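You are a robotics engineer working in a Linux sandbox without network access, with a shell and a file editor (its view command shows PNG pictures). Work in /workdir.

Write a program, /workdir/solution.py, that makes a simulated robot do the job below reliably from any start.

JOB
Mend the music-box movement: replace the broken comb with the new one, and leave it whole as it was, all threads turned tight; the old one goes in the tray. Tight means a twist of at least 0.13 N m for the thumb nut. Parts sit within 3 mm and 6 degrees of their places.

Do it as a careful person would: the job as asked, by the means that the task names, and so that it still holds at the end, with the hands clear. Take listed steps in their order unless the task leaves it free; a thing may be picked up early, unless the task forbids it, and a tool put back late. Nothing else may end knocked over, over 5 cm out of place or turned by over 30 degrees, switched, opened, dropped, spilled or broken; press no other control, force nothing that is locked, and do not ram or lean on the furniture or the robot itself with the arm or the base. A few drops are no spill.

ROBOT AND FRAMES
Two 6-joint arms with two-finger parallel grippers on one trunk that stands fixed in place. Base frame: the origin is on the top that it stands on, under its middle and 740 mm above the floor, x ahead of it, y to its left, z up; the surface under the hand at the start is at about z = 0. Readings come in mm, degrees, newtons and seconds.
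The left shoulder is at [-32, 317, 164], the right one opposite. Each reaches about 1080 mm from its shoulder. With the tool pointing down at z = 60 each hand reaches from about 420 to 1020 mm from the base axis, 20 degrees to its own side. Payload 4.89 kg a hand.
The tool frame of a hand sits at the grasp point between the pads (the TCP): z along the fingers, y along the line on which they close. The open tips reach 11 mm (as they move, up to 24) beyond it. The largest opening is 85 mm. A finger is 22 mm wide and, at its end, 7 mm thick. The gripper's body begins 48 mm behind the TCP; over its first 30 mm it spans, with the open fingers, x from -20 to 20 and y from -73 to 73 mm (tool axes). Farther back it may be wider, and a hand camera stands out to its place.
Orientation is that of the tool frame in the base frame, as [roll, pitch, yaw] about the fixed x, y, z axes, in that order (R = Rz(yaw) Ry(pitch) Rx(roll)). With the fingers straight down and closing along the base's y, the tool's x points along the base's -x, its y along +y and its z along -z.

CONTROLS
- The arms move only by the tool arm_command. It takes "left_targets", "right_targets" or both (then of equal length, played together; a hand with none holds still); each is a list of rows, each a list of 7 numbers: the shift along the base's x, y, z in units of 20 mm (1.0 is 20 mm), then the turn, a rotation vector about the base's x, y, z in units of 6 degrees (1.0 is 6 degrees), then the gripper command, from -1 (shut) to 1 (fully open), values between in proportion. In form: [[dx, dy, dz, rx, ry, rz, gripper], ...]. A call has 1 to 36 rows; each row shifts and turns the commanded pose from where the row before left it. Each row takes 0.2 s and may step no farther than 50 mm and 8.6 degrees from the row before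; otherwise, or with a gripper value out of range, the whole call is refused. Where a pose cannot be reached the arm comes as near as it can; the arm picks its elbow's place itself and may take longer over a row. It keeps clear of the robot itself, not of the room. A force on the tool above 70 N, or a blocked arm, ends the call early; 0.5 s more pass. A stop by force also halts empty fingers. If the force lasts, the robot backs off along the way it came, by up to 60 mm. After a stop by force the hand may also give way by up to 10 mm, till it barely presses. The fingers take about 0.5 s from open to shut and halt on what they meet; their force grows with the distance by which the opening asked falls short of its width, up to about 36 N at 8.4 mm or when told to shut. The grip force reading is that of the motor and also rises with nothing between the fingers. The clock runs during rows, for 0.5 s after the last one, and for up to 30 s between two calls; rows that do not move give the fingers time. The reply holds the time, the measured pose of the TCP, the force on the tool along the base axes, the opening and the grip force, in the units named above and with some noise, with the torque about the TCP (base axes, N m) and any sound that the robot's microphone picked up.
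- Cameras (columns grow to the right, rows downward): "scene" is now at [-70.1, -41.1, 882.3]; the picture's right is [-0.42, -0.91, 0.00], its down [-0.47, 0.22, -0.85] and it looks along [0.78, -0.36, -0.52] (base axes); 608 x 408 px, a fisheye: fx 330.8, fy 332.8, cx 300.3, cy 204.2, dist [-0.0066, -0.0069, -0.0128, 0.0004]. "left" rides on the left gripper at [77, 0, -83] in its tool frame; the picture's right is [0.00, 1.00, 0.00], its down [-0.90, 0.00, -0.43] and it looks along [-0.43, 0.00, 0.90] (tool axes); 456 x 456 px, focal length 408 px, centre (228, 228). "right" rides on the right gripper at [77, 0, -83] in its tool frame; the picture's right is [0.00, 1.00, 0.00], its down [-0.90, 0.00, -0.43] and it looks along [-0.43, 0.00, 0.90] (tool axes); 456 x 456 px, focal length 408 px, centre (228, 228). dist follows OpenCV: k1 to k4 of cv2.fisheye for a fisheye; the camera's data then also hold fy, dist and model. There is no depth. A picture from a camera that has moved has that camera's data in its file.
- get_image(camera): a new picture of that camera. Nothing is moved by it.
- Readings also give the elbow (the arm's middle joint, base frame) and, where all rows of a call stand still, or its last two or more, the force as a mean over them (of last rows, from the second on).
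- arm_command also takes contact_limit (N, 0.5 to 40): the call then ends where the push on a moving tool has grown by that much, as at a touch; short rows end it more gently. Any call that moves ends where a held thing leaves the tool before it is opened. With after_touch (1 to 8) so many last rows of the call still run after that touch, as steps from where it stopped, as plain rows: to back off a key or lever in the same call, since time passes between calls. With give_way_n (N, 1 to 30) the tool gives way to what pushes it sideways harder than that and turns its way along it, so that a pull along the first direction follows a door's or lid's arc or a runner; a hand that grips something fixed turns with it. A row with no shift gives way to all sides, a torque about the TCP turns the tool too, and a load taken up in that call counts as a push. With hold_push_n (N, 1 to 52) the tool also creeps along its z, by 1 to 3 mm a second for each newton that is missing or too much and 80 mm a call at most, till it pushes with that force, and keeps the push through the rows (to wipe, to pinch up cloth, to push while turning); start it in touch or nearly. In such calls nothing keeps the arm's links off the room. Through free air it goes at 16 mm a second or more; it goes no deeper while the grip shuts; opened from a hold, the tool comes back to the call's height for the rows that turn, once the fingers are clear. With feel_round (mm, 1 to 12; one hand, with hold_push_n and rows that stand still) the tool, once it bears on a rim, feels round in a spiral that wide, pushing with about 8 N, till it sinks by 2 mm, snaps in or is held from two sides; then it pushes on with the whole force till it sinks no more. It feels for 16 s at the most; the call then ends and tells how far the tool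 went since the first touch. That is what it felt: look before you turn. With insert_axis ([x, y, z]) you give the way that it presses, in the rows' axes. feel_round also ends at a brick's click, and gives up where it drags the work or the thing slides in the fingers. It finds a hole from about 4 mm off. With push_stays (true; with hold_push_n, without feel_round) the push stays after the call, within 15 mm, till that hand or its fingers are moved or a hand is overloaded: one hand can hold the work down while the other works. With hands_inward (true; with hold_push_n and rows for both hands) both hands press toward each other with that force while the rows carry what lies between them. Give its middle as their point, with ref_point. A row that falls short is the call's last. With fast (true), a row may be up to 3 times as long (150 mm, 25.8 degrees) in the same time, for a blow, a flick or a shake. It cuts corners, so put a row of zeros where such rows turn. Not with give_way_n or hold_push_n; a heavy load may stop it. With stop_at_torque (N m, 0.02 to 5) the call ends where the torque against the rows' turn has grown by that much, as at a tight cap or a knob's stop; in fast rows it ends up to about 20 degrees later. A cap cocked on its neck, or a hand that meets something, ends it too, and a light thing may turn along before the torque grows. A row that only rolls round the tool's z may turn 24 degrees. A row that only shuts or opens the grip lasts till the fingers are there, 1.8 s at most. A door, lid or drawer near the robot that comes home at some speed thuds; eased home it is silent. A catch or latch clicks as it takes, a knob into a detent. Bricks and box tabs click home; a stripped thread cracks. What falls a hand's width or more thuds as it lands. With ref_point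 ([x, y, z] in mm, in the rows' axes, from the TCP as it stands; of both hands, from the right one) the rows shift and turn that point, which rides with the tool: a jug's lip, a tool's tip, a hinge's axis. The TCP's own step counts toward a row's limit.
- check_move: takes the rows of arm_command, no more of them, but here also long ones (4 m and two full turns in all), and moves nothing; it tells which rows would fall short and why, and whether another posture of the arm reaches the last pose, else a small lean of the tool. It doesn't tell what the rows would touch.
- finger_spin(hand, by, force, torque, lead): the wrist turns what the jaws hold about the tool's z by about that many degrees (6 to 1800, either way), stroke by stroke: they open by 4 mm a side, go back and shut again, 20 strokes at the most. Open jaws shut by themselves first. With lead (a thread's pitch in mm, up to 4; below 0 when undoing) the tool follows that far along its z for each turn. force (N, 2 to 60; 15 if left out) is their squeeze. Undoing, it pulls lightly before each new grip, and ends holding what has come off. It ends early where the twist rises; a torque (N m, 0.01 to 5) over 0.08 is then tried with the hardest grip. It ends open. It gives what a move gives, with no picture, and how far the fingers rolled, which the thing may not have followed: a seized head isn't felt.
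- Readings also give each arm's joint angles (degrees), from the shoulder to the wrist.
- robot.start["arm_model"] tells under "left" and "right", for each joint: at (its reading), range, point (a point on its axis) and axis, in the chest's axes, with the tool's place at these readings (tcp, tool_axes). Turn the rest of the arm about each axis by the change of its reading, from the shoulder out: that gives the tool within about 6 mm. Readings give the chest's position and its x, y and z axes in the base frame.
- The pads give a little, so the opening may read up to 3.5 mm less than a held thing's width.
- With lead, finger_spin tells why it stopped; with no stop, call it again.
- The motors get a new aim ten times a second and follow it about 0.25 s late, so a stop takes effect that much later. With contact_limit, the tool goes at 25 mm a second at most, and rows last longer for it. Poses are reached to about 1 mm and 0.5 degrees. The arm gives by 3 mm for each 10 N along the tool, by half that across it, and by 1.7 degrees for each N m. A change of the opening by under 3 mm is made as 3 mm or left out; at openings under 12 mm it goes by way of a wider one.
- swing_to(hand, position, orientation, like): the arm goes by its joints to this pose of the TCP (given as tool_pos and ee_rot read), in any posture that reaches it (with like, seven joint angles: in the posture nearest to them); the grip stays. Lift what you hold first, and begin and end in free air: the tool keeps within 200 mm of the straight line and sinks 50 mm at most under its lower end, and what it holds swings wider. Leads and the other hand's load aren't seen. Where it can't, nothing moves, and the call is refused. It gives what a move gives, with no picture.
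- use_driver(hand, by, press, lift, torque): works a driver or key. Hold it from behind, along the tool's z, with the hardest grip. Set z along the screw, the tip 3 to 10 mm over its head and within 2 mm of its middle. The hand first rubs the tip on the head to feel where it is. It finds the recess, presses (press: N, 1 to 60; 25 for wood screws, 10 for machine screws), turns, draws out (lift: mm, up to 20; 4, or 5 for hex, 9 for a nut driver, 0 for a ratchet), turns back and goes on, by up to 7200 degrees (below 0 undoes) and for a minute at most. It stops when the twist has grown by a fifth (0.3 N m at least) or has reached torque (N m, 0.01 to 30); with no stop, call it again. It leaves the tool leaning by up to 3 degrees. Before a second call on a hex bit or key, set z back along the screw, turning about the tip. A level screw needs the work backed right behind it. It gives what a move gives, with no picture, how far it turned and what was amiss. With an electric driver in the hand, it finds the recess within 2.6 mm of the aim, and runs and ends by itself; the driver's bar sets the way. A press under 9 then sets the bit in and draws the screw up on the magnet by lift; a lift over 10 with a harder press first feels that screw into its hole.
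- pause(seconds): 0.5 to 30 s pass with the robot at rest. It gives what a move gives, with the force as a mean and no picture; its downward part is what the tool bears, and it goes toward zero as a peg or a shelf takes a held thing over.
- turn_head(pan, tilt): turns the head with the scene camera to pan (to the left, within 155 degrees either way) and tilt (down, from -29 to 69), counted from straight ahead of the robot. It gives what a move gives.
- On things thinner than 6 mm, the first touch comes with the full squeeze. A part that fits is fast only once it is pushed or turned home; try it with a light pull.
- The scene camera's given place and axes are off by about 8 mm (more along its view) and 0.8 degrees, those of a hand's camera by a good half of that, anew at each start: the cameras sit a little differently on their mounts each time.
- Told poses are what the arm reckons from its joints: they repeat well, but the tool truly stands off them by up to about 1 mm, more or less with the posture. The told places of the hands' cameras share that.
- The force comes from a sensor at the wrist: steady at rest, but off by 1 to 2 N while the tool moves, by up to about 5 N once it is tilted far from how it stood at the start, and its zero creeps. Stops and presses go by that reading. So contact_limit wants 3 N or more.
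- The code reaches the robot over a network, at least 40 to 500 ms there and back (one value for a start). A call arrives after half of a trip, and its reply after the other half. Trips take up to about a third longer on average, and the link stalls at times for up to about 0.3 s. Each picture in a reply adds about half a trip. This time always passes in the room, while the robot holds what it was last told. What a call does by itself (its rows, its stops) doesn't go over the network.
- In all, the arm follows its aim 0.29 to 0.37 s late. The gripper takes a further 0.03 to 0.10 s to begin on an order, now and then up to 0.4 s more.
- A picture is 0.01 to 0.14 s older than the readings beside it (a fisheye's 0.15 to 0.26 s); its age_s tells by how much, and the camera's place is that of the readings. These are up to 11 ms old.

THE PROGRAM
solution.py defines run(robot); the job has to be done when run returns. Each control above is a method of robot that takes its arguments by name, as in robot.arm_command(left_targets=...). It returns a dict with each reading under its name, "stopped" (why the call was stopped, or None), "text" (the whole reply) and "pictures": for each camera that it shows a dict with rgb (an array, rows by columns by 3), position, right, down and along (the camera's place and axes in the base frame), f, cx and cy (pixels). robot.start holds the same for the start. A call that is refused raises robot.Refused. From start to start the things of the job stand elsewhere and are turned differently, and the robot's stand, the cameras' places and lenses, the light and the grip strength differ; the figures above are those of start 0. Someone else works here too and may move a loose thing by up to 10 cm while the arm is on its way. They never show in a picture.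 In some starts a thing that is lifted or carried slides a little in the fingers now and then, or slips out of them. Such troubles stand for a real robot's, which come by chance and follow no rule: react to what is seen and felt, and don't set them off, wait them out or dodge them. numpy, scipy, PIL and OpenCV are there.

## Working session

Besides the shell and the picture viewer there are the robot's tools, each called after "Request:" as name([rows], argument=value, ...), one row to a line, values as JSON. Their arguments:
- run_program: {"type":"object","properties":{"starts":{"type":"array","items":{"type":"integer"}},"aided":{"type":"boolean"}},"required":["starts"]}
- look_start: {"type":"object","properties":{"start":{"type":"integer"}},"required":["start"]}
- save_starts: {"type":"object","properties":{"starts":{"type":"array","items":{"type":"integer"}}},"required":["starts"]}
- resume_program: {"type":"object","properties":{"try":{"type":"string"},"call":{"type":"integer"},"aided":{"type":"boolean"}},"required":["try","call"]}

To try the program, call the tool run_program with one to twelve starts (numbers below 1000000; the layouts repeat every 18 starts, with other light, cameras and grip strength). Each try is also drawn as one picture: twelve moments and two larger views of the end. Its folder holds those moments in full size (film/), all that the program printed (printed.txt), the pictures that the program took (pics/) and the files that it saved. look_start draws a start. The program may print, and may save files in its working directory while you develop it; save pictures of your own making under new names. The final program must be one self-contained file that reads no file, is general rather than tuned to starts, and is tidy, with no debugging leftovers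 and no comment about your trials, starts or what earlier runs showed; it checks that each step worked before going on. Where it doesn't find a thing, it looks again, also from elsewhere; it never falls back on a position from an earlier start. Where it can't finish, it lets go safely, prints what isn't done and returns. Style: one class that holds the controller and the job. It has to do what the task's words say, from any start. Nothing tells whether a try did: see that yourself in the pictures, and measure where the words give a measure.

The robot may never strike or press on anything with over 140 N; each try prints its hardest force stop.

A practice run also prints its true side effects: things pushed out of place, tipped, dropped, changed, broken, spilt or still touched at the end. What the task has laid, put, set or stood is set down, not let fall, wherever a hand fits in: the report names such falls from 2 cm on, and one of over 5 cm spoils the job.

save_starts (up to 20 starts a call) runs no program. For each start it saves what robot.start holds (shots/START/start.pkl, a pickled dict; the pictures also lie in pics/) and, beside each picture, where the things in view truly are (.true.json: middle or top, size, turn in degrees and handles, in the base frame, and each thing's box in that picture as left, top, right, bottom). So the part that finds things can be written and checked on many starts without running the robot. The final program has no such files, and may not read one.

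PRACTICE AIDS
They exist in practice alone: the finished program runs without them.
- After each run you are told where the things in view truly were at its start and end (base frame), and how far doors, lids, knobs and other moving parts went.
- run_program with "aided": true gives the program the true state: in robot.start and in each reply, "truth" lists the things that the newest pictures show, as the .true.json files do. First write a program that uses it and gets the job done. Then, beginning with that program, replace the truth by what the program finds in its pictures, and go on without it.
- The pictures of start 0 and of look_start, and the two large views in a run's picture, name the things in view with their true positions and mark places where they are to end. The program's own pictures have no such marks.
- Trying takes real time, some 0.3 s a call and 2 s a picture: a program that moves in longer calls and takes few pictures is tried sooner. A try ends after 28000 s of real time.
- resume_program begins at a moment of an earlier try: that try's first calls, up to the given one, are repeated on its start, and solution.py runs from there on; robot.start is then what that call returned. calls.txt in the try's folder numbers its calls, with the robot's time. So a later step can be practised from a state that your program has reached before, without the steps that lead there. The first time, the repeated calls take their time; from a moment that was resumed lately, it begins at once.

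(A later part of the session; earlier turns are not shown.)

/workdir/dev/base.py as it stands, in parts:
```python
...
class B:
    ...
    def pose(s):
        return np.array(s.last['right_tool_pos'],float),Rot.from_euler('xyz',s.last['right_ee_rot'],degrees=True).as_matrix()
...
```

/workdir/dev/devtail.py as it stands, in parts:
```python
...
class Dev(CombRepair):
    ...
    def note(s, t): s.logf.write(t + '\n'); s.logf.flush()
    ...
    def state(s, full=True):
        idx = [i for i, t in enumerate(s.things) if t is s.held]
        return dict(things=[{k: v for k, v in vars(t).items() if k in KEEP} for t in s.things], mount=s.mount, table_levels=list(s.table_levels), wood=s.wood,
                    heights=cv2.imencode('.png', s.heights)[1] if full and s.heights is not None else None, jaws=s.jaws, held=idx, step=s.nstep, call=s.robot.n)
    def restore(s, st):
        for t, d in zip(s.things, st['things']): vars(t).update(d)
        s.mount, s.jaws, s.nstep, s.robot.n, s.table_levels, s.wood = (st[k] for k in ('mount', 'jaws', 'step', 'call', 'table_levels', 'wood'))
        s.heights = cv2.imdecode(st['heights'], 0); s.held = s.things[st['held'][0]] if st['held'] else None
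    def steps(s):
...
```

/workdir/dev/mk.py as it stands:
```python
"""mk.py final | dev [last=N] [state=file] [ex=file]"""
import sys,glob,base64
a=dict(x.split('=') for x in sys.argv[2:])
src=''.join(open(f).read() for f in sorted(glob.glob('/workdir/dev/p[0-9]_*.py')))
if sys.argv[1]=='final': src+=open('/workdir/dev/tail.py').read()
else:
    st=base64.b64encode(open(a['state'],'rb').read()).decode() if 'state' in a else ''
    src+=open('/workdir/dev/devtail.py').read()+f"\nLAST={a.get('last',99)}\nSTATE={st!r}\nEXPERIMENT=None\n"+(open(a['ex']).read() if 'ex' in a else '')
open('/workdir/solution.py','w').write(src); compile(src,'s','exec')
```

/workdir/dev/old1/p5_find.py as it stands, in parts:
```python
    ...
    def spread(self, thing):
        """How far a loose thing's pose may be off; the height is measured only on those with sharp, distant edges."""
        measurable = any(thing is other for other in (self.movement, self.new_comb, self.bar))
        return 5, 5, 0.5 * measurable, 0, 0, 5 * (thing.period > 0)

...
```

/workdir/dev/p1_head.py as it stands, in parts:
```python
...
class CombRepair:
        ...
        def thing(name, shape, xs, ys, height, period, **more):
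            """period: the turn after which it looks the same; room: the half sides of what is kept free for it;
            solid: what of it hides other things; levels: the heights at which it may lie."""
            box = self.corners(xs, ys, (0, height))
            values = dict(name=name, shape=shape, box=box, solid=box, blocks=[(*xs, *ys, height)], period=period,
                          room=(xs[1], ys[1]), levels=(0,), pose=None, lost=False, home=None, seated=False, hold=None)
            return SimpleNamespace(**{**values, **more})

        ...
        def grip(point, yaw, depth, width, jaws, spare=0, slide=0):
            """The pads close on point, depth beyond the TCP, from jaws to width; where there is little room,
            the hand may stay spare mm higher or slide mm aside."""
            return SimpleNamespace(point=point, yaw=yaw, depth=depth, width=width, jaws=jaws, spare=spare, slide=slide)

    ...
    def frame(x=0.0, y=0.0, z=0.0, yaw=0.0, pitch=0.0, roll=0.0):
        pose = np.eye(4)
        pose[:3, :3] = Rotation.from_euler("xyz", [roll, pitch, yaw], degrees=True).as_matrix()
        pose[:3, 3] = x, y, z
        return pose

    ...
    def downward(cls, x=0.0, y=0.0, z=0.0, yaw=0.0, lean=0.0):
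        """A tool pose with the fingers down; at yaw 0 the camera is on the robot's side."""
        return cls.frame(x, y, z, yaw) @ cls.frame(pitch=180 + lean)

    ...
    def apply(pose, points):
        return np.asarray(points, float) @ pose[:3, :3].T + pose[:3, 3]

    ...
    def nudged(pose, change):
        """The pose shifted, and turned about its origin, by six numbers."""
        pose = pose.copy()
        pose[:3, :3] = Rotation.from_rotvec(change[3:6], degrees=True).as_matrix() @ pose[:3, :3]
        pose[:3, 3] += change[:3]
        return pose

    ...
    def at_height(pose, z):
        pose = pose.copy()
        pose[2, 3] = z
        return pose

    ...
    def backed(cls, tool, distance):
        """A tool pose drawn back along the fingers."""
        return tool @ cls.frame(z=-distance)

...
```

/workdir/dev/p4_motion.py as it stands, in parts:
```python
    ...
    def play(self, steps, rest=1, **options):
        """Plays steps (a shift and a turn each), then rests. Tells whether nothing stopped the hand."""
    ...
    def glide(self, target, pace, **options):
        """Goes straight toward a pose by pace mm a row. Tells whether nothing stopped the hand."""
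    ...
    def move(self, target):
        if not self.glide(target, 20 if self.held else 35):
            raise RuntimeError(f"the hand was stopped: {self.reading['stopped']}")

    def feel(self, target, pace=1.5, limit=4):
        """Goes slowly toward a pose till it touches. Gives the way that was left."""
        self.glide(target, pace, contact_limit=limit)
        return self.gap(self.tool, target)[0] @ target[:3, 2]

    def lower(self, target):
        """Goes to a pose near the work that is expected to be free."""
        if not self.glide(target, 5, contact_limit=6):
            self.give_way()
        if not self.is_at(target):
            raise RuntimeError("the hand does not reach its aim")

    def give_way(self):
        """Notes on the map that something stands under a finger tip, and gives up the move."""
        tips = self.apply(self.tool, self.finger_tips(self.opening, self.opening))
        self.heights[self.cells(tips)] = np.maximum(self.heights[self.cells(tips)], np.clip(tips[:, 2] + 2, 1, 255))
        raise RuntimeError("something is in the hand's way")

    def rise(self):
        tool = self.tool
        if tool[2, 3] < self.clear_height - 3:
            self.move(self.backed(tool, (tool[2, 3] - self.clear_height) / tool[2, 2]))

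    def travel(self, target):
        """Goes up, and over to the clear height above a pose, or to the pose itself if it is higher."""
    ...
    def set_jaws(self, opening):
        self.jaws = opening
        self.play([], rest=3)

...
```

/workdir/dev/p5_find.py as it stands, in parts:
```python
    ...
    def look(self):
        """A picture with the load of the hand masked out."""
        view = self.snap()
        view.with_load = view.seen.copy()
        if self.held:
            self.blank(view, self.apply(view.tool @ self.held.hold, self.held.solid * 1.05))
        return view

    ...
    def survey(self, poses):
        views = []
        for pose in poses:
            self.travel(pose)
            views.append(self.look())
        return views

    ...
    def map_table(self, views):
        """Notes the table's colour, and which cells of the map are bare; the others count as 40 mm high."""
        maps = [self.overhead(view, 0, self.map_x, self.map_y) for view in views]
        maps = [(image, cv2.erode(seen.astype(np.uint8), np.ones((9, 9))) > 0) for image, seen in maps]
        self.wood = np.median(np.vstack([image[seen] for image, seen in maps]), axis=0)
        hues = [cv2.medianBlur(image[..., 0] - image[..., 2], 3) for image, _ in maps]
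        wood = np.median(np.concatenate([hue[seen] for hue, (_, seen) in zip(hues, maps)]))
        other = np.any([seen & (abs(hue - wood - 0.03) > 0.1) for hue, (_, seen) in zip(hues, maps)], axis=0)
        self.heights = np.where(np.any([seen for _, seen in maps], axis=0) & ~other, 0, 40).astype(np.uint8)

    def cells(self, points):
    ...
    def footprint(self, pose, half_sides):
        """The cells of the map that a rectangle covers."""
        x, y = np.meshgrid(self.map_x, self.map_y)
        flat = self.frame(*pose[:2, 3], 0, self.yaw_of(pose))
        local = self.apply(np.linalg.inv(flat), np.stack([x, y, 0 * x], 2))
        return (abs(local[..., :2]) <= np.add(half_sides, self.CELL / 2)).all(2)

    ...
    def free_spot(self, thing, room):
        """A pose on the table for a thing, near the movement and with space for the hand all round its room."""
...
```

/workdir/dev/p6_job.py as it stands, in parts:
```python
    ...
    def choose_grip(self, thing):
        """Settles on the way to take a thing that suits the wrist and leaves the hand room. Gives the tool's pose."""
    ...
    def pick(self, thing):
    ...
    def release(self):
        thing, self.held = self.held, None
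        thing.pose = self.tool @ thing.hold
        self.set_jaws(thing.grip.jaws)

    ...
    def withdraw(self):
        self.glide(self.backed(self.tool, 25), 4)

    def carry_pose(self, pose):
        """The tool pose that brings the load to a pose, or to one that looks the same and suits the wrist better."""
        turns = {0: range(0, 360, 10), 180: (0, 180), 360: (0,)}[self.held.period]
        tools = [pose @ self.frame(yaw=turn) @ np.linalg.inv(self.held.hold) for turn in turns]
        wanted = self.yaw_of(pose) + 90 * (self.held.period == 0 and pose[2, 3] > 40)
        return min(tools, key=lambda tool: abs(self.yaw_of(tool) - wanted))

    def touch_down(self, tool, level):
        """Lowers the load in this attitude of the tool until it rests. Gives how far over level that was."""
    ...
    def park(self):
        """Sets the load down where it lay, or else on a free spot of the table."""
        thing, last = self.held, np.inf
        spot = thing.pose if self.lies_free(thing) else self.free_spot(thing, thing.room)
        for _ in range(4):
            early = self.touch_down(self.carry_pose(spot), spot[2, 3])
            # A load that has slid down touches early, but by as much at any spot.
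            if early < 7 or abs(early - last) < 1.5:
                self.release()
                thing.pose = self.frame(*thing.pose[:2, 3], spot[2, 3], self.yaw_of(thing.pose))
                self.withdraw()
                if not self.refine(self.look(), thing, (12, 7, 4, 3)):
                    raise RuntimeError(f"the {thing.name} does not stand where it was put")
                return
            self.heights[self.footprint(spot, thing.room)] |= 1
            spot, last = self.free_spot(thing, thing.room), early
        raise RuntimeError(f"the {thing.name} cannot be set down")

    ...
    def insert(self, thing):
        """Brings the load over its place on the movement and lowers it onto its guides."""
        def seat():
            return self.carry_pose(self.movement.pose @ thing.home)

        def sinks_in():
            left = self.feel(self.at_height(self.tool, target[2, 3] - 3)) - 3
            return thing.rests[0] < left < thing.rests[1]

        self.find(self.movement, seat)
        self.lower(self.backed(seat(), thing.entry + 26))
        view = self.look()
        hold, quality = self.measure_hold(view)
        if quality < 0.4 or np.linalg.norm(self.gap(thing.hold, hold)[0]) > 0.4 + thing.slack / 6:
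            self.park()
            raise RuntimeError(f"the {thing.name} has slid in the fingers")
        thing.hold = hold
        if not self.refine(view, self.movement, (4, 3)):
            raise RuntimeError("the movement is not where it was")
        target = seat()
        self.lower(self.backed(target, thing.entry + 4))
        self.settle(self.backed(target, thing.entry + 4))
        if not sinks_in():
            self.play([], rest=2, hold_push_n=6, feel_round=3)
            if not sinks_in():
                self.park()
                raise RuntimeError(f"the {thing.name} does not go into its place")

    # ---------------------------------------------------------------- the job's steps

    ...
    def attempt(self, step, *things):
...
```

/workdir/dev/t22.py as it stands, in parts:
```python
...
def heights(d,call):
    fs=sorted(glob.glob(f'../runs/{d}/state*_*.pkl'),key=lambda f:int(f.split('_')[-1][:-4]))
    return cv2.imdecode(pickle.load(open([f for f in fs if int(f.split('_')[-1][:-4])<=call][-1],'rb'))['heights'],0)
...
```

Request:
resume_program(try="015_start24", call=240, aided=true)

```text
start 24: the program ran to its end; ended at 946 s after 10 calls; force stops 0; side effects: none; picture: runs/016_start24/film.png
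truly, at the start (base frame, mm): music box movement middle [759.0, -339.0, 31.0], turned 7.0 degrees; new comb middle [489.0, -295.0, 16.0], turned -17.0 degrees; clamp bar middle [743.0, -369.0, 48.0], turned 7.0 degrees; dust cover middle [759.0, -339.0, 61.0], turned 7.0 degrees; thumb nut middle [716.0, -372.0, 61.0], turned 7.0 degrees; thumb nut middle [769.0, -366.0, 61.0], turned 7.0 degrees; broken comb middle [741.0, -358.0, 40.0], turned 7.0 degrees; scrap top [975.0, -275.0, 4.0], turned 0.0 degrees; thread stand leaflet middle [430.0, -84.0, 133.0], turned -180.0 degrees; lower mast middle [348.0, 115.0, 62.0], turned -180.0 degrees; peg block middle [320.0, 115.0, 11.0], turned -180.0 degrees; thread stand base middle [500.0, 200.0, 34.0], turned 180.0 degrees; blue thread cone middle [315.0, 220.0, 50.0], turned -180.0 degrees; cone cup middle [685.0, 99.0, 6.0], turned 180.0 degrees; red thread cone middle [200.0, 130.0, 50.0], turned 180.0 degrees; comb rest middle [488.0, -296.0, 6.0], turned -17.0 degrees
truly, at the end (base frame, mm): music box movement middle [757.0, -339.0, 31.0], turned 5.0 degrees; new comb middle [740.0, -357.0, 40.0], turned 6.0 degrees; clamp bar middle [741.0, -369.0, 49.0], turned 5.0 degrees; dust cover middle [857.0, -483.0, 39.0], turned 0.0 degrees; thumb nut middle [713.0, -371.0, 64.0], turned 110.0 degrees; broken comb middle [982.0, -275.0, 8.0], turned -1.0 degrees; scrap top [975.0, -275.0, 4.0], turned 0.0 degrees; thread stand leaflet middle [430.0, -84.0, 133.0], turned -180.0 degrees; comb rest middle [488.0, -296.0, 6.0], turned -17.0 degrees; tray middle [975.0, -275.0, 11.0], turned 0.0 degrees; lower mast middle [348.0, 115.0, 62.0], turned -180.0 degrees; music box leaflet middle [873.0, -85.0, 133.0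], turned -1.0 degrees; peg block middle [320.0, 115.0, 11.0], turned -180.0 degrees; thread stand base middle [500.0, 200.0, 34.0], turned 180.0 degrees; blue thread cone middle [315.0, 220.0, 50.0], turned -180.0 degrees; cone cup middle [685.0, 99.0, 6.0], turned 180.0 degrees
start [713.6, -372.5, 83.3] [-179.9, -0.7, -84.0] [-1.3, -1.5, -0.5] [-0.02, 0.1, 0.0] 21.3 stopped in row 6 (right hand): the force on the tool changed by as much as was asked; the commanded pose now lies on the row's line, as far along as the tool got [([714.0, -371.0, 67.0], 0), ([650.0, -476.0, 8.0], 0)]
rest [713.4, -371.8, 85.4] [-179.8, -0.7, -84.4] [0.0, -1.2, -0.3] [0.13, 0.01, 0.0] 21.3 None [([714.0, -370.0, 69.0], 0), ([650.0, -476.0, 8.0], 0)]
[([714.0, -370.0, 69.0], 0)]
push+give [713.5, -372.1, 82.3] [179.8, -1.0, -84.4] [-0.6, -1.7, 4.7] [0.16, 0.1, 0.01] 21.3 None [([714.0, -371.0, 66.0], 0)]
rest [713.6, -372.2, 82.3] [179.8, -1.0, -84.4] [-0.5, -1.8, 4.8] [0.15, 0.1, 0.01] 21.3 None [([714.0, -371.0, 66.0], 0)]
feel_round [712.8, -372.6, 82.3] [-179.8, -0.7, -84.3] [1.5, 0.0, -0.1] [0.11, 0.06, 0.0] 21.3 stopped in row 2 (right hand): it sank and bears again, or is held from two sides; the commanded pose is now the measured one [([713.0, -372.0, 66.0], 0)]
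67.9, -440.1, 534.1]
right joints allow a turn about the tool's z of: [270.0, -70.0]
the right tool went since the first touch: [-0.7, -0.6, 0.0]
chest position: [0.1, -0.3, 163.9]
chest axes: [[1.0, 0.0, 0.0], [0.0, 1.0, 0.0], [0.0, 0.0, 1.0]]
head pan, tilt: [-47.2, 51.2]
stopped in row 2 (right hand): it sank and bears again, or is held from two sides; the commanded pose is now the measured one
rest [712.8, -372.6, 82.3] [-179.8, -0.7, -84.3] [1.3, 0.3, -0.4] [0.08, 0.08, 0.0] 21.3 None [([713.0, -372.0, 66.0], 0)]
spin [712.9, -371.8, 80.1] [-179.6, 1.1, 95.2] [0.1, -0.2, -0.1] [0.04, 0.01, 0.0] 32.1 None [([713.0, -371.0, 64.0], 0)]
[([713.0, -371.0, 64.0], 0)]
```

```bash
cd /workdir/dev && mkdir -p old3 && cp p?_*.py devtail.py old3/ && python3 - <<'EOF'
p='p6_job.py'; s=open(p).read()
s=s.replace('''                raise RuntimeError(f"the {thing.name} does not go into its place")
''','''                raise RuntimeError(f"the {thing.name} does not go into its place")
        self.play([], rest=8, hold_push_n=4)
''')
open(p,'w').write(s)
p='p5_find.py'; s=open(p).read()
s=s.replace('''and which cells of the map are bare; the others count as 40 mm high."""''','''and which cells of the map are bare; all else counts as rising steeply."""''')
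s=s.replace("        self.heights = np.where(np.any([seen for _, seen in maps], axis=0) & ~other, 0, 40).astype(np.uint8)\n",
"""        unknown = other | ~np.any([seen for _, seen in maps], axis=0)
        self.heights = np.minimum(3 * self.CELL * cv2.distanceTransform(unknown.astype(np.uint8), cv2.DIST_L2, 5), 270)
""")
s=s.replace("self.heights[self.footprint(spot, thing.room)] |= 1","XX")
open(p,'w').write(s)
p='p6_job.py'; s=open(p).read()
s=s.replace("self.heights[self.footprint(spot, thing.room)] |= 1","self.heights[self.footprint(spot, thing.room)] += 1")
open(p,'w').write(s)
p='p4_motion.py'; s=open(p).read()
s=s.replace("np.clip(tips[:, 2] + 2, 1, 255))","tips[:, 2] + 2)")
open(p,'w').write(s)
p='devtail.py'; s=open(p).read()
s=s.replace("cv2.imencode('.png', s.heights)[1]","cv2.imencode('.png', np.minimum(s.heights, 255).astype(np.uint8))[1]").replace("cv2.imdecode(st['heights'], 0);","cv2.imdecode(st['heights'], 0).astype(np.float32);")
open(p,'w').write(s)
EOF
cat > ex8.py <<'EOF'
def EXPERIMENT(j):
    """Drops parts here and there, and takes orbit pictures of them; the truth helps to take them up again."""
    rng = np.random.default_rng(int(j.robot.start['pictures']['right']['rgb'][::7, ::7].sum()))
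    steps = j.steps(); scenes = []
    NAMES = {'old comb': 'broken comb'}
    def true(th):
        known = [j.apply(t.pose, t.box).mean(0) for t in j.things if t.name == th.name and t is not th]
        T = [t for t in j.truth or [] if t['name'] == NAMES.get(th.name, th.name) and all(np.linalg.norm(k - t['centre']) > 8 for k in known)]
        return T[0] if T else None
    def orbit(th, point):
        ns, seen = [], None
        for yaw in (-100, 0, 100):
            j.travel(j.frame(*point[:2], point[2] + 3.5 * th.room[0] ** 0.8 + 110, yaw) @ j.downward(x=-18)); ns.append(j.look().n); seen = true(th) or seen
        return ns, seen
    def drop(th, spread, lift):
        home = j.movement.pose @ j.frame(rng.uniform(-1, 1) * spread[0], rng.uniform(-0.6, 1) * spread[1], 0) @ th.home
        tool = j.at_height(j.carry_pose(home), j.clear_height - rng.uniform(0, lift)); j.travel(tool); j.move(tool)
        j.release(); th.lost = True; j.play([], rest=6); j.rise(); j.jaws = j.OPEN
        ns, t = orbit(th, np.r_[th.pose[:2, 3], 40])
        far = [v.n for v in j.survey([j.downward(np.clip(th.pose[0, 3], 420, 670) + a, np.clip(th.pose[1, 3], -540, -340), 290, lean=25.5) for a in (-30, 70)])]
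        t = true(th) or t; near = []
        if t and t['centre'][1] < j.movement.pose[1, 3] + 130 and t['centre'][2] > 0:
            near, t2 = orbit(th, np.array(t['centre']) + rng.normal(0, 5, 3)); t = t2 or t
        else: t = None
        scenes.append(dict(thing=j.things.index(th), orbit=ns, far=far, near=near, truth=t)); pickle.dump(scenes, open('scenes.pkl', 'wb'))
        j.note(f'SCENE {th.name} {t and (t["centre"], t["tilt"])}')
        return t
    def regrip(th, t):
        for k in range(3):
            try:
                mid = th.box.mean(0); th.pose = j.frame(*t['centre'], t['yaw']) @ j.frame(*-mid); th.lost = False
                if th.period == 0 and np.linalg.norm(t['centre'][:2] - (j.movement.pose @ th.home)[:2, 3]) < 3: th.pose[2, 3] = min(th.pose[2, 3], 58)
                tool = j.choose_grip(th); j.travel(tool); j.lower(j.backed(tool, 28)); left = j.feel(tool); j.set_jaws(0.0)
                j.note(f'REGRIP tilt {t["tilt"]} left {left:.1f} opening {j.opening}')
                if j.opening > 7:
                    th.grip = SimpleNamespace(**{**vars(th.grip), 'width': j.opening}); j.held, th.hold = th, np.linalg.inv(j.tool) @ th.pose
                    j.glide(j.nudged(j.tool, [0, 0, 20, 0, 0, 0]), 3); j.rise(); return True
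            except RuntimeError as e: j.note(f'REGRIP trouble {e}')
            j.set_jaws(th.grip.jaws); j.rise(); j.look(); t = true(th) or t
        return False
    def series(th, count, spread, lift):
        j.pick(th)
        for k in range(count):
            t = drop(th, spread, lift)
            if not t or not regrip(th, t): return False
        th.pose[2, 3] = 50; j.touch_down(j.carry_pose(j.free_spot(th, th.room)), 0); j.release(); j.withdraw(); return True
    for st in steps[:2]: j.attempt(*st[1:])
    j.nstep = 2; ok = series(j.nuts[0], 5, (14, 12), 15)
    j.nstep = 3; ok = series(j.nuts[1], 4, (14, 12), 15) and ok
    if ok:
        j.nstep = 4
        if series(j.bar, 2, (10, 12), 20): j.nstep = 5; series(j.old_comb, 2, (25, 25), 10)
    print([(s['thing'], s['truth'] and s['truth']['tilt']) for s in scenes])
EOF
python3 mk.py dev ex=ex8.py
```

```text
(no output)
```

Request:
run_program(starts=[0,1,3,4,5,7,8,10,12,13], aided=true)

```text
start 0: the program crashed; ended at 770 s after 170 calls; force stops 0; side effects: mb nut0 on the floor; picture: runs/017_start0/film.png
truly, at the start (base frame, mm): music box movement middle [632.0, -435.0, 31.0], turned 23.0 degrees; new comb middle [424.0, -417.0, 16.0], turned -2.0 degrees; clamp bar middle [624.0, -468.0, 48.0], turned 23.0 degrees; dust cover middle [632.0, -435.0, 61.0], turned 23.0 degrees; thumb nut middle [599.0, -478.0, 61.0], turned 23.0 degrees; thumb nut middle [649.0, -458.0, 61.0], turned 23.0 degrees; broken comb middle [620.0, -457.0, 40.0], turned 23.0 degrees; scrap top [925.0, -325.0, 4.0], turned 0.0 degrees; thread stand leaflet middle [380.0, -134.0, 133.0], turned -180.0 degrees; lower mast middle [298.0, 65.0, 62.0], turned -180.0 degrees; comb rest middle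 [424.0, -419.0, 6.0], turned -2.0 degrees; peg block middle [270.0, 65.0, 11.0], turned -180.0 degrees; blue thread cone middle [265.0, 170.0, 50.0], turned -180.0 degrees; thread stand base middle [450.0, 150.0, 34.0], turned 180.0 degrees; red thread cone middle [150.0, 80.0, 50.0], turned 180.0 degrees; cone cup middle [635.0, 49.0, 6.0], turned 180.0 degrees
truly, at the end (base frame, mm): music box movement middle [630.0, -434.0, 31.0], turned 22.0 degrees; new comb middle [424.0, -417.0, 16.0], turned -2.0 degrees; clamp bar middle [622.0, -468.0, 49.0], turned 22.0 degrees; dust cover middle [465.0, -312.0, 39.0], turned 0.0 degrees; thumb nut middle [668.0, -417.0, 37.0], turned -151.0 degrees; broken comb middle [618.0, -457.0, 40.0], turned 22.0 degrees; scrap top [925.0, -325.0, 4.0], turned 0.0 degrees; thread stand leaflet middle [380.0, -134.0, 133.0], turned -180.0 degrees; lower mast middle [298.0, 65.0, 62.0], turned -180.0 degrees; tray middle [925.0, -325.0, 11.0], turned 0.0 degrees; peg block middle [270.0, 65.0, 11.0], turned -180.0 degrees; music box leaflet middle [820.0, -119.0, 133.0], turned -2.0 degrees; blue thread cone middle [265.0, 170.0, 50.0], turned -180.0 degrees; thread stand base middle [450.0, 150.0, 34.0], turned 180.0 degrees; red thread cone middle [150.0, 80.0, 50.0], turned 180.0 degrees; cone cup middle [635.0, 49.0, 6.0], turned 180.0 degrees
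Traceback (most recent call last):
  File "solution.py", line 1207, in run
    try: EXPERIMENT(j) if EXPERIMENT else j.mend()
         ~~~~~~~~~~^^^
  File "solution.py", line 1261, in EXPERIMENT
    j.nstep = 3; ok = series(j.nuts[1], 4, (14, 12), 15) and ok
                      ~~~~~~^^^^^^^^^^^^^^^^^^^^^^^^^^^^
  File "solution.py", line 1256, in series
    t = drop(th, spread, lift)
  File "solution.py", line 1237, in drop
    scenes.append(dict(thing=j.things.index(th), orbit=ns, far=far, near=near, truth=t)); pickle.dump(scenes, open('scenes.pkl', 'wb'))
                             ~~~~~~~~~~~~~~^^^^
ValueError: The truth value of an array with more than one element is ambiguous. Use a.any() or a.all()

start 1: the program crashed; ended at 557 s after 94 calls; force stops 0; side effects: none; picture: runs/017_start1/film.png
truly, at the start (base frame, mm): music box movement middle [583.0, -421.0, 31.0], turned -48.0 degrees; new comb middle [389.0, -414.0, 16.0], turned -34.0 degrees; clamp bar middle [549.0, -425.0, 48.0], turned -48.0 degrees; dust cover middle [583.0, -421.0, 61.0], turned -48.0 degrees; thumb nut middle [531.0, -405.0, 61.0], turned -48.0 degrees; thumb nut middle [567.0, -445.0, 61.0], turned -48.0 degrees; broken comb middle [558.0, -417.0, 40.0], turned -48.0 degrees; scrap top [825.0, -325.0, 4.0], turned 0.0 degrees; music box leaflet middle [716.0, -124.0, 133.0], turned 0.0 degrees; cone holder middle [644.0, 54.0, 20.0], turned 180.0 degrees; cone cup middle [535.0, 49.0, 6.0], turned 180.0 degrees; cone holder middle [632.0, 127.0, 20.0], turned 180.0 degrees; cone cup middle [530.0, 137.0, 6.0], turned 180.0 degrees; comb rest middle [389.0, -415.0, 6.0], turned -34.0 degrees; thread stand leaflet middle [280.0, -134.0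, 133.0], turned 180.0 degrees; cone holder middle [620.0, 200.0, 20.0], turned 180.0 degrees
truly, at the end (base frame, mm): music box movement middle [581.0, -421.0, 31.0], turned -49.0 degrees; new comb middle [389.0, -414.0, 16.0], turned -34.0 degrees; clamp bar middle [547.0, -424.0, 49.0], turned -49.0 degrees; dust cover middle [812.0, -452.0, 39.0], turned 0.0 degrees; thumb nut middle [-58.0, -248.0, 11.0], turned -178.0 degrees; thumb nut middle [580.0, -471.0, 35.0], turned 25.0 degrees; broken comb middle [555.0, -417.0, 40.0], turned -49.0 degrees; scrap top [825.0, -325.0, 4.0], turned 0.0 degrees; comb rest middle [389.0, -415.0, 6.0], turned -34.0 degrees; music box leaflet middle [716.0, -124.0, 133.0], turned 0.0 degrees; tray middle [825.0, -325.0, 11.0], turned 0.0 degrees; cone holder middle [644.0, 54.0, 20.0], turned 180.0 degrees; cone cup middle [535.0, 49.0, 6.0], turned 180.0 degrees; cone holder middle [632.0, 127.0, 20.0], turned 180.0 degrees; cone cup middle [530.0, 137.0, 6.0], turned 180.0 degrees; thread stand leaflet middle [280.0, -134.0, 133.0], turned 180.0 degrees
Traceback (most recent call last):
  File "solution.py", line 1207, in run
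    try: EXPERIMENT(j) if EXPERIMENT else j.mend()
         ~~~~~~~~~~^^^
  File "solution.py", line 1261, in EXPERIMENT
    j.nstep = 3; ok = series(j.nuts[1], 4, (14, 12), 15) and ok
                      ~~~~~~^^^^^^^^^^^^^^^^^^^^^^^^^^^^
  File "solution.py", line 1256, in series
    t = drop(th, spread, lift)
  File "solution.py", line 1237, in drop
    scenes.append(dict(thing=j.things.index(th), orbit=ns, far=far, near=near, truth=t)); pickle.dump(scenes, open('scenes.pkl', 'wb'))
                             ~~~~~~~~~~~~~~^^^^
ValueError: The truth value of an array with more than one element is ambiguous. Use a.any() or a.all()

start 3: the program crashed; ended at 856 s after 234 calls; force stops 0; side effects: none; picture: runs/017_start3/film.png
truly, at the start (base frame, mm): music box movement middle [738.0, -333.0, 31.0], turned -3.0 degrees; new comb middle [515.0, -376.0, 16.0], turned 12.0 degrees; clamp bar middle [716.0, -360.0, 48.0], turned -3.0 degrees; dust cover middle [738.0, -333.0, 61.0], turned -3.0 degrees; thumb nut middle [690.0, -359.0, 61.0], turned -3.0 degrees; thumb nut middle [743.0, -361.0, 61.0], turned -3.0 degrees; broken comb middle [717.0, -348.0, 40.0], turned -3.0 degrees; scrap top [975.0, -325.0, 4.0], turned 0.0 degrees; thread stand leaflet middle [430.0, -134.0, 133.0], turned -180.0 degrees; lower mast middle [348.0, 65.0, 62.0], turned -180.0 degrees; peg block middle [320.0, 65.0, 11.0], turned -180.0 degrees; blue thread cone middle [315.0, 170.0, 50.0], turned -180.0 degrees; red thread cone middle [200.0, 80.0, 50.0], turned 180.0 degrees; thread stand base middle [500.0, 150.0, 34.0], turned 180.0 degrees; yellow thread cone middle [210.0, 180.0, 50.0], turned -180.0 degrees; comb rest middle [515.0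, -377.0, 6.0], turned 12.0 degrees
truly, at the end (base frame, mm): music box movement middle [736.0, -333.0, 31.0], turned -4.0 degrees; new comb middle [515.0, -376.0, 16.0], turned 12.0 degrees; clamp bar middle [715.0, -360.0, 49.0], turned -4.0 degrees; dust cover middle [737.0, -489.0, 39.0], turned 0.0 degrees; thumb nut middle [771.0, -354.0, 35.0], turned 47.0 degrees; broken comb middle [715.0, -348.0, 40.0], turned -4.0 degrees; scrap top [975.0, -325.0, 4.0], turned 0.0 degrees; tray middle [975.0, -325.0, 11.0], turned 0.0 degrees; music box leaflet middle [865.0, -136.0, 133.0], turned 0.0 degrees; thread stand leaflet middle [430.0, -134.0, 133.0], turned -180.0 degrees; lower mast middle [348.0, 65.0, 62.0], turned -180.0 degrees; peg block middle [320.0, 65.0, 11.0], turned -180.0 degrees; blue thread cone middle [315.0, 170.0, 50.0], turned -180.0 degrees; red thread cone middle [200.0, 80.0, 50.0], turned 180.0 degrees; thread stand base middle [500.0, 150.0, 34.0], turned 180.0 degrees; yellow thread cone middle [210.0, 180.0, 50.0], turned -180.0 degrees
Traceback (most recent call last):
  File "solution.py", line 1207, in run
    try: EXPERIMENT(j) if EXPERIMENT else j.mend()
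         ~~~~~~~~~~^^^
  File "solution.py", line 1261, in EXPERIMENT
    j.nstep = 3; ok = series(j.nuts[1], 4, (14, 12), 15) and ok
                      ~~~~~~^^^^^^^^^^^^^^^^^^^^^^^^^^^^
  File "solution.py", line 1256, in series
    t = drop(th, spread, lift)
  File "solution.py", line 1237, in drop
    scenes.append(dict(thing=j.things.index(th), orbit=ns, far=far, near=near, truth=t)); pickle.dump(scenes, open('scenes.pkl', 'wb'))
                             ~~~~~~~~~~~~~~^^^^
ValueError: The truth value of an array with more than one element is ambiguous. Use a.any() or a.all()

start 4: the program crashed; ended at 745 s after 180 calls; force stops 0; side effects: mb nut0 on the floor; picture: runs/017_start4/film.png
truly, at the start (base frame, mm): music box movement middle [678.0, -366.0, 31.0], turned 15.0 degrees; new comb middle [440.0, -286.0, 16.0], turned -34.0 degrees; clamp bar middle [666.0, -398.0, 48.0], turned 15.0 degrees; dust cover middle [678.0, -366.0, 61.0], turned 15.0 degrees; thumb nut middle [692.0, -391.0, 61.0], turned 15.0 degrees; broken comb middle [663.0, -387.0, 40.0], turned 15.0 degrees; scrap top [925.0, -275.0, 4.0], turned 0.0 degrees; thread stand leaflet middle [380.0, -84.0, 133.0], turned 180.0 degrees; lower mast middle [298.0, 115.0, 62.0], turned 180.0 degrees; peg block middle [270.0, 115.0, 11.0], turned 180.0 degrees; thread stand base middle [450.0, 200.0, 34.0], turned 180.0 degrees; red thread cone middle [150.0, 130.0, 50.0], turned 180.0 degrees; blue thread cone middle [265.0, 220.0, 50.0], turned 180.0 degrees; cone cup middle [635.0, 99.0, 6.0], turned 180.0 degrees; yellow thread cone middle [160.0, 230.0, 50.0], turned 180.0 degrees; cone cup middle [630.0, 187.0, 6.0], turned 180.0 degrees
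truly, at the end (base frame, mm): music box movement middle [676.0, -366.0, 31.0], turned 14.0 degrees; new comb middle [440.0, -286.0, 16.0], turned -34.0 degrees; clamp bar middle [663.0, -398.0, 49.0], turned 14.0 degrees; dust cover middle [473.0, -448.0, 39.0], turned 0.0 degrees; thumb nut middle [692.0, -357.0, 57.0], turned -92.0 degrees; broken comb middle [661.0, -386.0, 40.0], turned 14.0 degrees; scrap top [925.0, -275.0, 4.0], turned 0.0 degrees; thread stand leaflet middle [380.0, -84.0, 133.0], turned 180.0 degrees; tray middle [925.0, -275.0, 11.0], turned 0.0 degrees; lower mast middle [298.0, 115.0, 62.0], turned 180.0 degrees; music box leaflet middle [815.0, -87.0, 133.0], turned 0.0 degrees; peg block middle [270.0, 115.0, 11.0], turned 180.0 degrees; thread stand base middle [450.0, 200.0, 34.0], turned 180.0 degrees; red thread cone middle [150.0, 130.0, 50.0], turned 180.0 degrees; blue thread cone middle [265.0, 220.0, 50.0], turned 180.0 degrees; cone cup middle [635.0, 99.0, 6.0], turned 180.0 degrees
Traceback (most recent call last):
  File "solution.py", line 1207, in run
    try: EXPERIMENT(j) if EXPERIMENT else j.mend()
         ~~~~~~~~~~^^^
  File "solution.py", line 1261, in EXPERIMENT
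    j.nstep = 3; ok = series(j.nuts[1], 4, (14, 12), 15) and ok
                      ~~~~~~^^^^^^^^^^^^^^^^^^^^^^^^^^^^
  File "solution.py", line 1256, in series
    t = drop(th, spread, lift)
  File "solution.py", line 1237, in drop
    scenes.append(dict(thing=j.things.index(th), orbit=ns, far=far, near=near, truth=t)); pickle.dump(scenes, open('scenes.pkl', 'wb'))
                             ~~~~~~~~~~~~~~^^^^
ValueError: The truth value of an array with more than one element is ambiguous. Use a.any() or a.all()

start 5: the program crashed; ended at 877 s after 221 calls; force stops 0; side effects: none; picture: runs/017_start5/film.png
truly, at the start (base frame, mm): music box movement middle [729.0, -329.0, 31.0], turned -39.0 degrees; new comb middle [533.0, -231.0, 16.0], turned 9.0 degrees; clamp bar middle [696.0, -337.0, 48.0], turned -39.0 degrees; dust cover middle [729.0, -328.0, 61.0], turned -39.0 degrees; thumb nut middle [675.0, -320.0, 61.0], turned -39.0 degrees; thumb nut middle [717.0, -355.0, 61.0], turned -39.0 degrees; broken comb middle [703.0, -329.0, 40.0], turned -39.0 degrees; scrap top [975.0, -275.0, 4.0], turned 0.0 degrees; thread stand leaflet middle [430.0, -84.0, 133.0], turned 180.0 degrees; lower mast middle [348.0, 115.0, 62.0], turned 180.0 degrees; peg block middle [320.0, 115.0, 11.0], turned 180.0 degrees; comb rest middle [534.0, -232.0, 6.0], turned 9.0 degrees; thread stand base middle [500.0, 200.0, 34.0], turned 180.0 degrees; cone cup middle [685.0, 99.0, 6.0], turned 180.0 degrees; blue thread cone middle [315.0, 220.0, 50.0], turned 180.0 degrees; red thread cone middle [200.0, 130.0, 50.0], turned 180.0 degrees
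truly, at the end (base frame, mm): music box movement middle [728.0, -329.0, 31.0], turned -40.0 degrees; new comb middle [532.0, -230.0, 16.0], turned 12.0 degrees; clamp bar middle [695.0, -337.0, 49.0], turned -40.0 degrees; dust cover middle [620.0, -452.0, 39.0], turned -30.0 degrees; thumb nut middle [739.0, -370.0, 38.0], turned 21.0 degrees; broken comb middle [702.0, -329.0, 40.0], turned -40.0 degrees; scrap top [975.0, -275.0, 4.0], turned 0.0 degrees; thread stand leaflet middle [430.0, -84.0, 133.0], turned 180.0 degrees; lower mast middle [348.0, 115.0, 62.0], turned 180.0 degrees; tray middle [975.0, -275.0, 11.0], turned 0.0 degrees; music box leaflet middle [865.0, -87.0, 133.0], turned 0.0 degrees; peg block middle [320.0, 115.0, 11.0], turned 180.0 degrees; thread stand base middle [500.0, 200.0, 34.0], turned 180.0 degrees; cone cup middle [685.0, 99.0, 6.0], turned 180.0 degrees; blue thread cone middle [315.0, 220.0, 50.0], turned 180.0 degrees; red thread cone middle [200.0, 130.0, 50.0], turned 180.0 degrees
Traceback (most recent call last):
  File "solution.py", line 1207, in run
    try: EXPERIMENT(j) if EXPERIMENT else j.mend()
         ~~~~~~~~~~^^^
  File "solution.py", line 1261, in EXPERIMENT
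    j.nstep = 3; ok = series(j.nuts[1], 4, (14, 12), 15) and ok
                      ~~~~~~^^^^^^^^^^^^^^^^^^^^^^^^^^^^
  File "solution.py", line 1256, in series
    t = drop(th, spread, lift)
  File "solution.py", line 1237, in drop
    scenes.append(dict(thing=j.things.index(th), orbit=ns, far=far, near=near, truth=t)); pickle.dump(scenes, open('scenes.pkl', 'wb'))
                             ~~~~~~~~~~~~~~^^^^
ValueError: The truth value of an array with more than one element is ambiguous. Use a.any() or a.all()

start 7: the program crashed; ended at 783 s after 207 calls; force stops 0; side effects: none; picture: runs/017_start7/film.png
truly, at the start (base frame, mm): music box movement middle [666.0, -368.0, 31.0], turned -15.0 degrees; new comb middle [435.0, -379.0, 16.0], turned 31.0 degrees; clamp bar middle [639.0, -389.0, 48.0], turned -15.0 degrees; dust cover middle [666.0, -368.0, 61.0], turned -15.0 degrees; thumb nut middle [613.0, -382.0, 61.0], turned -15.0 degrees; thumb nut middle [665.0, -396.0, 61.0], turned -15.0 degrees; broken comb middle [642.0, -378.0, 40.0], turned -15.0 degrees; scrap top [875.0, -325.0, 4.0], turned 0.0 degrees; thread stand leaflet middle [330.0, -134.0, 133.0], turned -180.0 degrees; cone cup middle [585.0, 49.0, 6.0], turned 180.0 degrees; lower mast middle [248.0, 65.0, 62.0], turned -180.0 degrees; comb rest middle [435.0, -380.0, 6.0], turned 31.0 degrees; music box leaflet middle [770.0, -109.0, 133.0], turned 0.0 degrees; thread stand base middle [400.0, 150.0, 34.0], turned 180.0 degrees; cone holder middle [694.0, 54.0, 20.0], turned -180.0 degrees; cone cup middle [580.0, 137.0, 6.0], turned 180.0 degrees
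truly, at the end (base frame, mm): music box movement middle [664.0, -368.0, 31.0], turned -16.0 degrees; new comb middle [435.0, -379.0, 16.0], turned 31.0 degrees; clamp bar middle [637.0, -389.0, 49.0], turned -16.0 degrees; dust cover middle [605.0, -529.0, 39.0], turned 1.0 degrees; thumb nut middle [-30.0, -318.0, 11.0], turned -20.0 degrees; thumb nut middle [680.0, -433.0, 33.0], turned -35.0 degrees; broken comb middle [640.0, -378.0, 40.0], turned -16.0 degrees; scrap top [875.0, -325.0, 4.0], turned 0.0 degrees; thread stand leaflet middle [330.0, -134.0, 133.0], turned 180.0 degrees; tray middle [875.0, -325.0, 11.0], turned 0.0 degrees; comb rest middle [435.0, -380.0, 6.0], turned 31.0 degrees; music box leaflet middle [770.0, -109.0, 133.0], turned 0.0 degrees; cone cup middle [585.0, 49.0, 6.0], turned 180.0 degrees; lower mast middle [248.0, 65.0, 62.0], turned -180.0 degrees; thread stand base middle [400.0, 150.0, 34.0], turned 180.0 degrees; cone holder middle [694.0, 54.0, 20.0], turned -180.0 degrees
Traceback (most recent call last):
  File "solution.py", line 1207, in run
    try: EXPERIMENT(j) if EXPERIMENT else j.mend()
         ~~~~~~~~~~^^^
  File "solution.py", line 1261, in EXPERIMENT
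    j.nstep = 3; ok = series(j.nuts[1], 4, (14, 12), 15) and ok
                      ~~~~~~^^^^^^^^^^^^^^^^^^^^^^^^^^^^
  File "solution.py", line 1256, in series
    t = drop(th, spread, lift)
  File "solution.py", line 1237, in drop
    scenes.append(dict(thing=j.things.index(th), orbit=ns, far=far, near=near, truth=t)); pickle.dump(scenes, open('scenes.pkl', 'wb'))
                             ~~~~~~~~~~~~~~^^^^
ValueError: The truth value of an array with more than one element is ambiguous. Use a.any() or a.all()

start 8: the program crashed; ended at 753 s after 186 calls; force stops 0; side effects: mb nut0 on the floor; picture: runs/017_start8/film.png
truly, at the start (base frame, mm): music box movement middle [597.0, -414.0, 31.0], turned -3.0 degrees; new comb middle [368.0, -328.0, 16.0], turned 5.0 degrees; clamp bar middle [576.0, -441.0, 48.0], turned -3.0 degrees; dust cover middle [597.0, -414.0, 61.0], turned -3.0 degrees; thumb nut middle [549.0, -440.0, 61.0], turned -3.0 degrees; thumb nut middle [602.0, -442.0, 61.0], turned -3.0 degrees; broken comb middle [576.0, -429.0, 40.0], turned -3.0 degrees; scrap top [875.0, -325.0, 4.0], turned 0.0 degrees; thread stand leaflet middle [330.0, -134.0, 133.0], turned -180.0 degrees; cone cup middle [585.0, 49.0, 6.0], turned 180.0 degrees; lower mast middle [248.0, 65.0, 62.0], turned -180.0 degrees; thread stand base middle [400.0, 150.0, 34.0], turned 180.0 degrees; cone cup middle [580.0, 137.0, 6.0], turned 180.0 degrees; cone holder middle [694.0, 54.0, 20.0], turned -180.0 degrees; music box leaflet middle [765.0, -136.0, 133.0], turned 0.0 degrees; cone holder middle [682.0, 127.0, 20.0], turned -180.0 degrees
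truly, at the end (base frame, mm): music box movement middle [595.0, -414.0, 31.0], turned -3.0 degrees; new comb middle [368.0, -328.0, 16.0], turned 5.0 degrees; clamp bar middle [574.0, -441.0, 49.0], turned -3.0 degrees; dust cover middle [809.0, -451.0, 39.0], turned 0.0 degrees; thumb nut middle [597.0, -419.0, 55.0], turned 10.0 degrees; broken comb middle [574.0, -429.0, 40.0], turned -3.0 degrees; scrap top [875.0, -325.0, 4.0], turned 0.0 degrees; thread stand leaflet middle [330.0, -134.0, 133.0], turned -180.0 degrees; comb rest middle [368.0, -330.0, 6.0], turned 5.0 degrees; cone cup middle [585.0, 49.0, 6.0], turned 180.0 degrees; lower mast middle [248.0, 65.0, 62.0], turned -180.0 degrees; tray middle [875.0, -325.0, 11.0], turned 0.0 degrees; music box leaflet middle [765.0, -136.0, 133.0], turned 0.0 degrees; thread stand base middle [400.0, 150.0, 34.0], turned 180.0 degrees; cone cup middle [580.0, 137.0, 6.0], turned 180.0 degrees; cone holder middle [694.0, 54.0, 20.0], turned -180.0 degrees
Traceback (most recent call last):
  File "solution.py", line 1207, in run
    try: EXPERIMENT(j) if EXPERIMENT else j.mend()
         ~~~~~~~~~~^^^
  File "solution.py", line 1261, in EXPERIMENT
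    j.nstep = 3; ok = series(j.nuts[1], 4, (14, 12), 15) and ok
                      ~~~~~~^^^^^^^^^^^^^^^^^^^^^^^^^^^^
  File "solution.py", line 1256, in series
    t = drop(th, spread, lift)
  File "solution.py", line 1237, in drop
    scenes.append(dict(thing=j.things.index(th), orbit=ns, far=far, near=near, truth=t)); pickle.dump(scenes, open('scenes.pkl', 'wb'))
                             ~~~~~~~~~~~~~~^^^^
ValueError: The truth value of an array with more than one element is ambiguous. Use a.any() or a.all()

start 10: the program crashed; ended at 763 s after 208 calls; force stops 0; side effects: mb nut0 on the floor; picture: runs/017_start10/film.png
truly, at the start (base frame, mm): music box movement middle [511.0, -475.0, 31.0], turned 22.0 degrees; new comb middle [432.0, -316.0, 16.0], turned -31.0 degrees; clamp bar middle [503.0, -509.0, 48.0], turned 22.0 degrees; dust cover middle [511.0, -475.0, 61.0], turned 22.0 degrees; broken comb middle [499.0, -498.0, 40.0], turned 22.0 degrees; scrap top [735.0, -365.0, 4.0], turned 177.0 degrees; thread stand leaflet middle [330.0, -134.0, 133.0], turned 180.0 degrees; lower mast middle [248.0, 65.0, 62.0], turned 180.0 degrees; peg block middle [220.0, 65.0, 11.0], turned 180.0 degrees; thread stand base middle [400.0, 150.0, 34.0], turned 180.0 degrees; cone cup middle [585.0, 49.0, 6.0], turned 180.0 degrees; blue thread cone middle [215.0, 170.0, 50.0], turned 180.0 degrees; red thread cone middle [100.0, 80.0, 50.0], turned 180.0 degrees; cone cup middle [580.0, 137.0, 6.0], turned 180.0 degrees; cone holder middle [694.0, 54.0, 20.0], turned 180.0 degrees; yellow thread cone middle [110.0, 180.0, 50.0], turned 180.0 degrees
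truly, at the end (base frame, mm): music box movement middle [509.0, -475.0, 31.0], turned 21.0 degrees; new comb middle [432.0, -316.0, 16.0], turned -31.0 degrees; clamp bar middle [501.0, -508.0, 49.0], turned 21.0 degrees; dust cover middle [744.0, -492.0, 39.0], turned 0.0 degrees; thumb nut middle [503.0, -473.0, 57.0], turned -45.0 degrees; broken comb middle [497.0, -497.0, 40.0], turned 21.0 degrees; scrap top [735.0, -365.0, 4.0], turned 177.0 degrees; thread stand leaflet middle [330.0, -134.0, 133.0], turned 180.0 degrees; comb rest middle [431.0, -317.0, 6.0], turned -31.0 degrees; lower mast middle [248.0, 65.0, 62.0], turned 180.0 degrees; tray middle [735.0, -365.0, 11.0], turned 177.0 degrees; peg block middle [220.0, 65.0, 11.0], turned 180.0 degrees; thread stand base middle [400.0, 150.0, 34.0], turned 180.0 degrees; cone cup middle [585.0, 49.0, 6.0], turned 180.0 degrees; blue thread cone middle [215.0, 170.0, 50.0], turned 180.0 degrees; red thread cone middle [100.0, 80.0, 50.0], turned 180.0 degrees
Traceback (most recent call last):
  File "solution.py", line 1207, in run
    try: EXPERIMENT(j) if EXPERIMENT else j.mend()
         ~~~~~~~~~~^^^
  File "solution.py", line 1261, in EXPERIMENT
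    j.nstep = 3; ok = series(j.nuts[1], 4, (14, 12), 15) and ok
                      ~~~~~~^^^^^^^^^^^^^^^^^^^^^^^^^^^^
  File "solution.py", line 1256, in series
    t = drop(th, spread, lift)
  File "solution.py", line 1237, in drop
    scenes.append(dict(thing=j.things.index(th), orbit=ns, far=far, near=near, truth=t)); pickle.dump(scenes, open('scenes.pkl', 'wb'))
                             ~~~~~~~~~~~~~~^^^^
ValueError: The truth value of an array with more than one element is ambiguous. Use a.any() or a.all()

start 12: the program crashed; ended at 734 s after 182 calls; force stops 0; side effects: mb nut0 on the floor; picture: runs/017_start12/film.png
truly, at the start (base frame, mm): music box movement middle [671.0, -331.0, 31.0], turned 26.0 degrees; new comb middle [448.0, -390.0, 16.0], turned -27.0 degrees; clamp bar middle [666.0, -365.0, 48.0], turned 26.0 degrees; dust cover middle [671.0, -331.0, 61.0], turned 26.0 degrees; thumb nut middle [642.0, -377.0, 61.0], turned 26.0 degrees; thumb nut middle [690.0, -353.0, 61.0], turned 26.0 degrees; broken comb middle [661.0, -355.0, 40.0], turned 26.0 degrees; scrap top [925.0, -275.0, 4.0], turned 0.0 degrees; thread stand leaflet middle [380.0, -84.0, 133.0], turned 180.0 degrees; lower mast middle [298.0, 115.0, 62.0], turned 180.0 degrees; comb rest middle [447.0, -391.0, 6.0], turned -27.0 degrees; peg block middle [270.0, 115.0, 11.0], turned 180.0 degrees; blue thread cone middle [265.0, 220.0, 50.0], turned 180.0 degrees; thread stand base middle [450.0, 200.0, 34.0], turned 180.0 degrees; red thread cone middle [150.0, 130.0, 50.0], turned 180.0 degrees
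truly, at the end (base frame, mm): music box movement middle [670.0, -331.0, 31.0], turned 25.0 degrees; new comb middle [443.0, -387.0, 16.0], turned -20.0 degrees; clamp bar middle [664.0, -365.0, 49.0], turned 25.0 degrees; dust cover middle [781.0, -452.0, 39.0], turned 30.0 degrees; thumb nut middle [662.0, -330.0, 57.0], turned -50.0 degrees; broken comb middle [659.0, -354.0, 40.0], turned 25.0 degrees; scrap top [925.0, -275.0, 4.0], turned 0.0 degrees; thread stand leaflet middle [380.0, -84.0, 133.0], turned 180.0 degrees; music box leaflet middle [815.0, -87.0, 133.0], turned 0.0 degrees; tray middle [925.0, -275.0, 11.0], turned 0.0 degrees; lower mast middle [298.0, 115.0, 62.0], turned 180.0 degrees; peg block middle [270.0, 115.0, 11.0], turned 180.0 degrees; blue thread cone middle [265.0, 220.0, 50.0], turned 180.0 degrees; thread stand base middle [450.0, 200.0, 34.0], turned 180.0 degrees; red thread cone middle [150.0, 130.0, 50.0], turned 180.0 degrees
Traceback (most recent call last):
  File "solution.py", line 1207, in run
    try: EXPERIMENT(j) if EXPERIMENT else j.mend()
         ~~~~~~~~~~^^^
  File "solution.py", line 1261, in EXPERIMENT
    j.nstep = 3; ok = series(j.nuts[1], 4, (14, 12), 15) and ok
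                      ~~~~~~^^^^^^^^^^^^^^^^^^^^^^^^^^^^
  File "solution.py", line 1256, in series
    t = drop(th, spread, lift)
  File "solution.py", line 1237, in drop
    scenes.append(dict(thing=j.things.index(th), orbit=ns, far=far, near=near, truth=t)); pickle.dump(scenes, open('scenes.pkl', 'wb'))
                             ~~~~~~~~~~~~~~^^^^
ValueError: The truth value of an array with more than one element is ambiguous. Use a.any() or a.all()

start 13: the program crashed; ended at 840 s after 235 calls; force stops 0; side effects: none; picture: runs/017_start13/film.png
truly, at the start (base frame, mm): music box movement middle [678.0, -387.0, 31.0], turned 9.0 degrees; new comb middle [506.0, -293.0, 16.0], turned -37.0 degrees; clamp bar middle [662.0, -418.0, 48.0], turned 9.0 degrees; dust cover middle [678.0, -387.0, 61.0], turned 9.0 degrees; thumb nut middle [636.0, -422.0, 61.0], turned 9.0 degrees; thumb nut middle [689.0, -414.0, 61.0], turned 9.0 degrees; broken comb middle [661.0, -407.0, 40.0], turned 9.0 degrees; scrap top [925.0, -275.0, 4.0], turned 0.0 degrees; thread stand leaflet middle [380.0, -84.0, 133.0], turned -180.0 degrees; cone cup middle [635.0, 99.0, 6.0], turned 180.0 degrees; music box leaflet middle [820.0, -87.0, 133.0], turned 0.0 degrees; cone holder middle [744.0, 104.0, 20.0], turned -180.0 degrees; cone cup middle [630.0, 187.0, 6.0], turned 180.0 degrees; thread stand base middle [450.0, 200.0, 34.0], turned 180.0 degrees; lower mast middle [298.0, 115.0, 62.0], turned -180.0 degrees; cone holder middle [732.0, 177.0, 20.0], turned -180.0 degrees
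truly, at the end (base frame, mm): music box movement middle [676.0, -387.0, 31.0], turned 8.0 degrees; new comb middle [506.0, -293.0, 16.0], turned -37.0 degrees; clamp bar middle [660.0, -417.0, 49.0], turned 8.0 degrees; dust cover middle [468.0, -462.0, 39.0], turned -3.0 degrees; thumb nut middle [708.0, -505.0, 11.0], turned 89.0 degrees; thumb nut middle [690.0, -486.0, 11.0], turned -159.0 degrees; broken comb middle [659.0, -406.0, 40.0], turned 8.0 degrees; scrap top [925.0, -275.0, 4.0], turned 0.0 degrees; comb rest middle [505.0, -294.0, 6.0], turned -37.0 degrees; thread stand leaflet middle [380.0, -84.0, 133.0], turned -180.0 degrees; tray middle [925.0, -275.0, 11.0], turned 0.0 degrees; cone cup middle [635.0, 99.0, 6.0], turned 180.0 degrees; music box leaflet middle [820.0, -87.0, 133.0], turned 0.0 degrees; cone holder middle [744.0, 104.0, 20.0], turned -180.0 degrees; cone cup middle [630.0, 187.0, 6.0], turned 180.0 degrees; thread stand base middle [450.0, 200.0, 34.0], turned 180.0 degrees
Traceback (most recent call last):
  File "solution.py", line 1207, in run
    try: EXPERIMENT(j) if EXPERIMENT else j.mend()
         ~~~~~~~~~~^^^
  File "solution.py", line 1261, in EXPERIMENT
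    j.nstep = 3; ok = series(j.nuts[1], 4, (14, 12), 15) and ok
                      ~~~~~~^^^^^^^^^^^^^^^^^^^^^^^^^^^^
  File "solution.py", line 1256, in series
    t = drop(th, spread, lift)
  File "solution.py", line 1237, in drop
    scenes.append(dict(thing=j.things.index(th), orbit=ns, far=far, near=near, truth=t)); pickle.dump(scenes, open('scenes.pkl', 'wb'))
                             ~~~~~~~~~~~~~~^^^^
ValueError: The truth value of an array with more than one element is ambiguous. Use a.any() or a.all()
```

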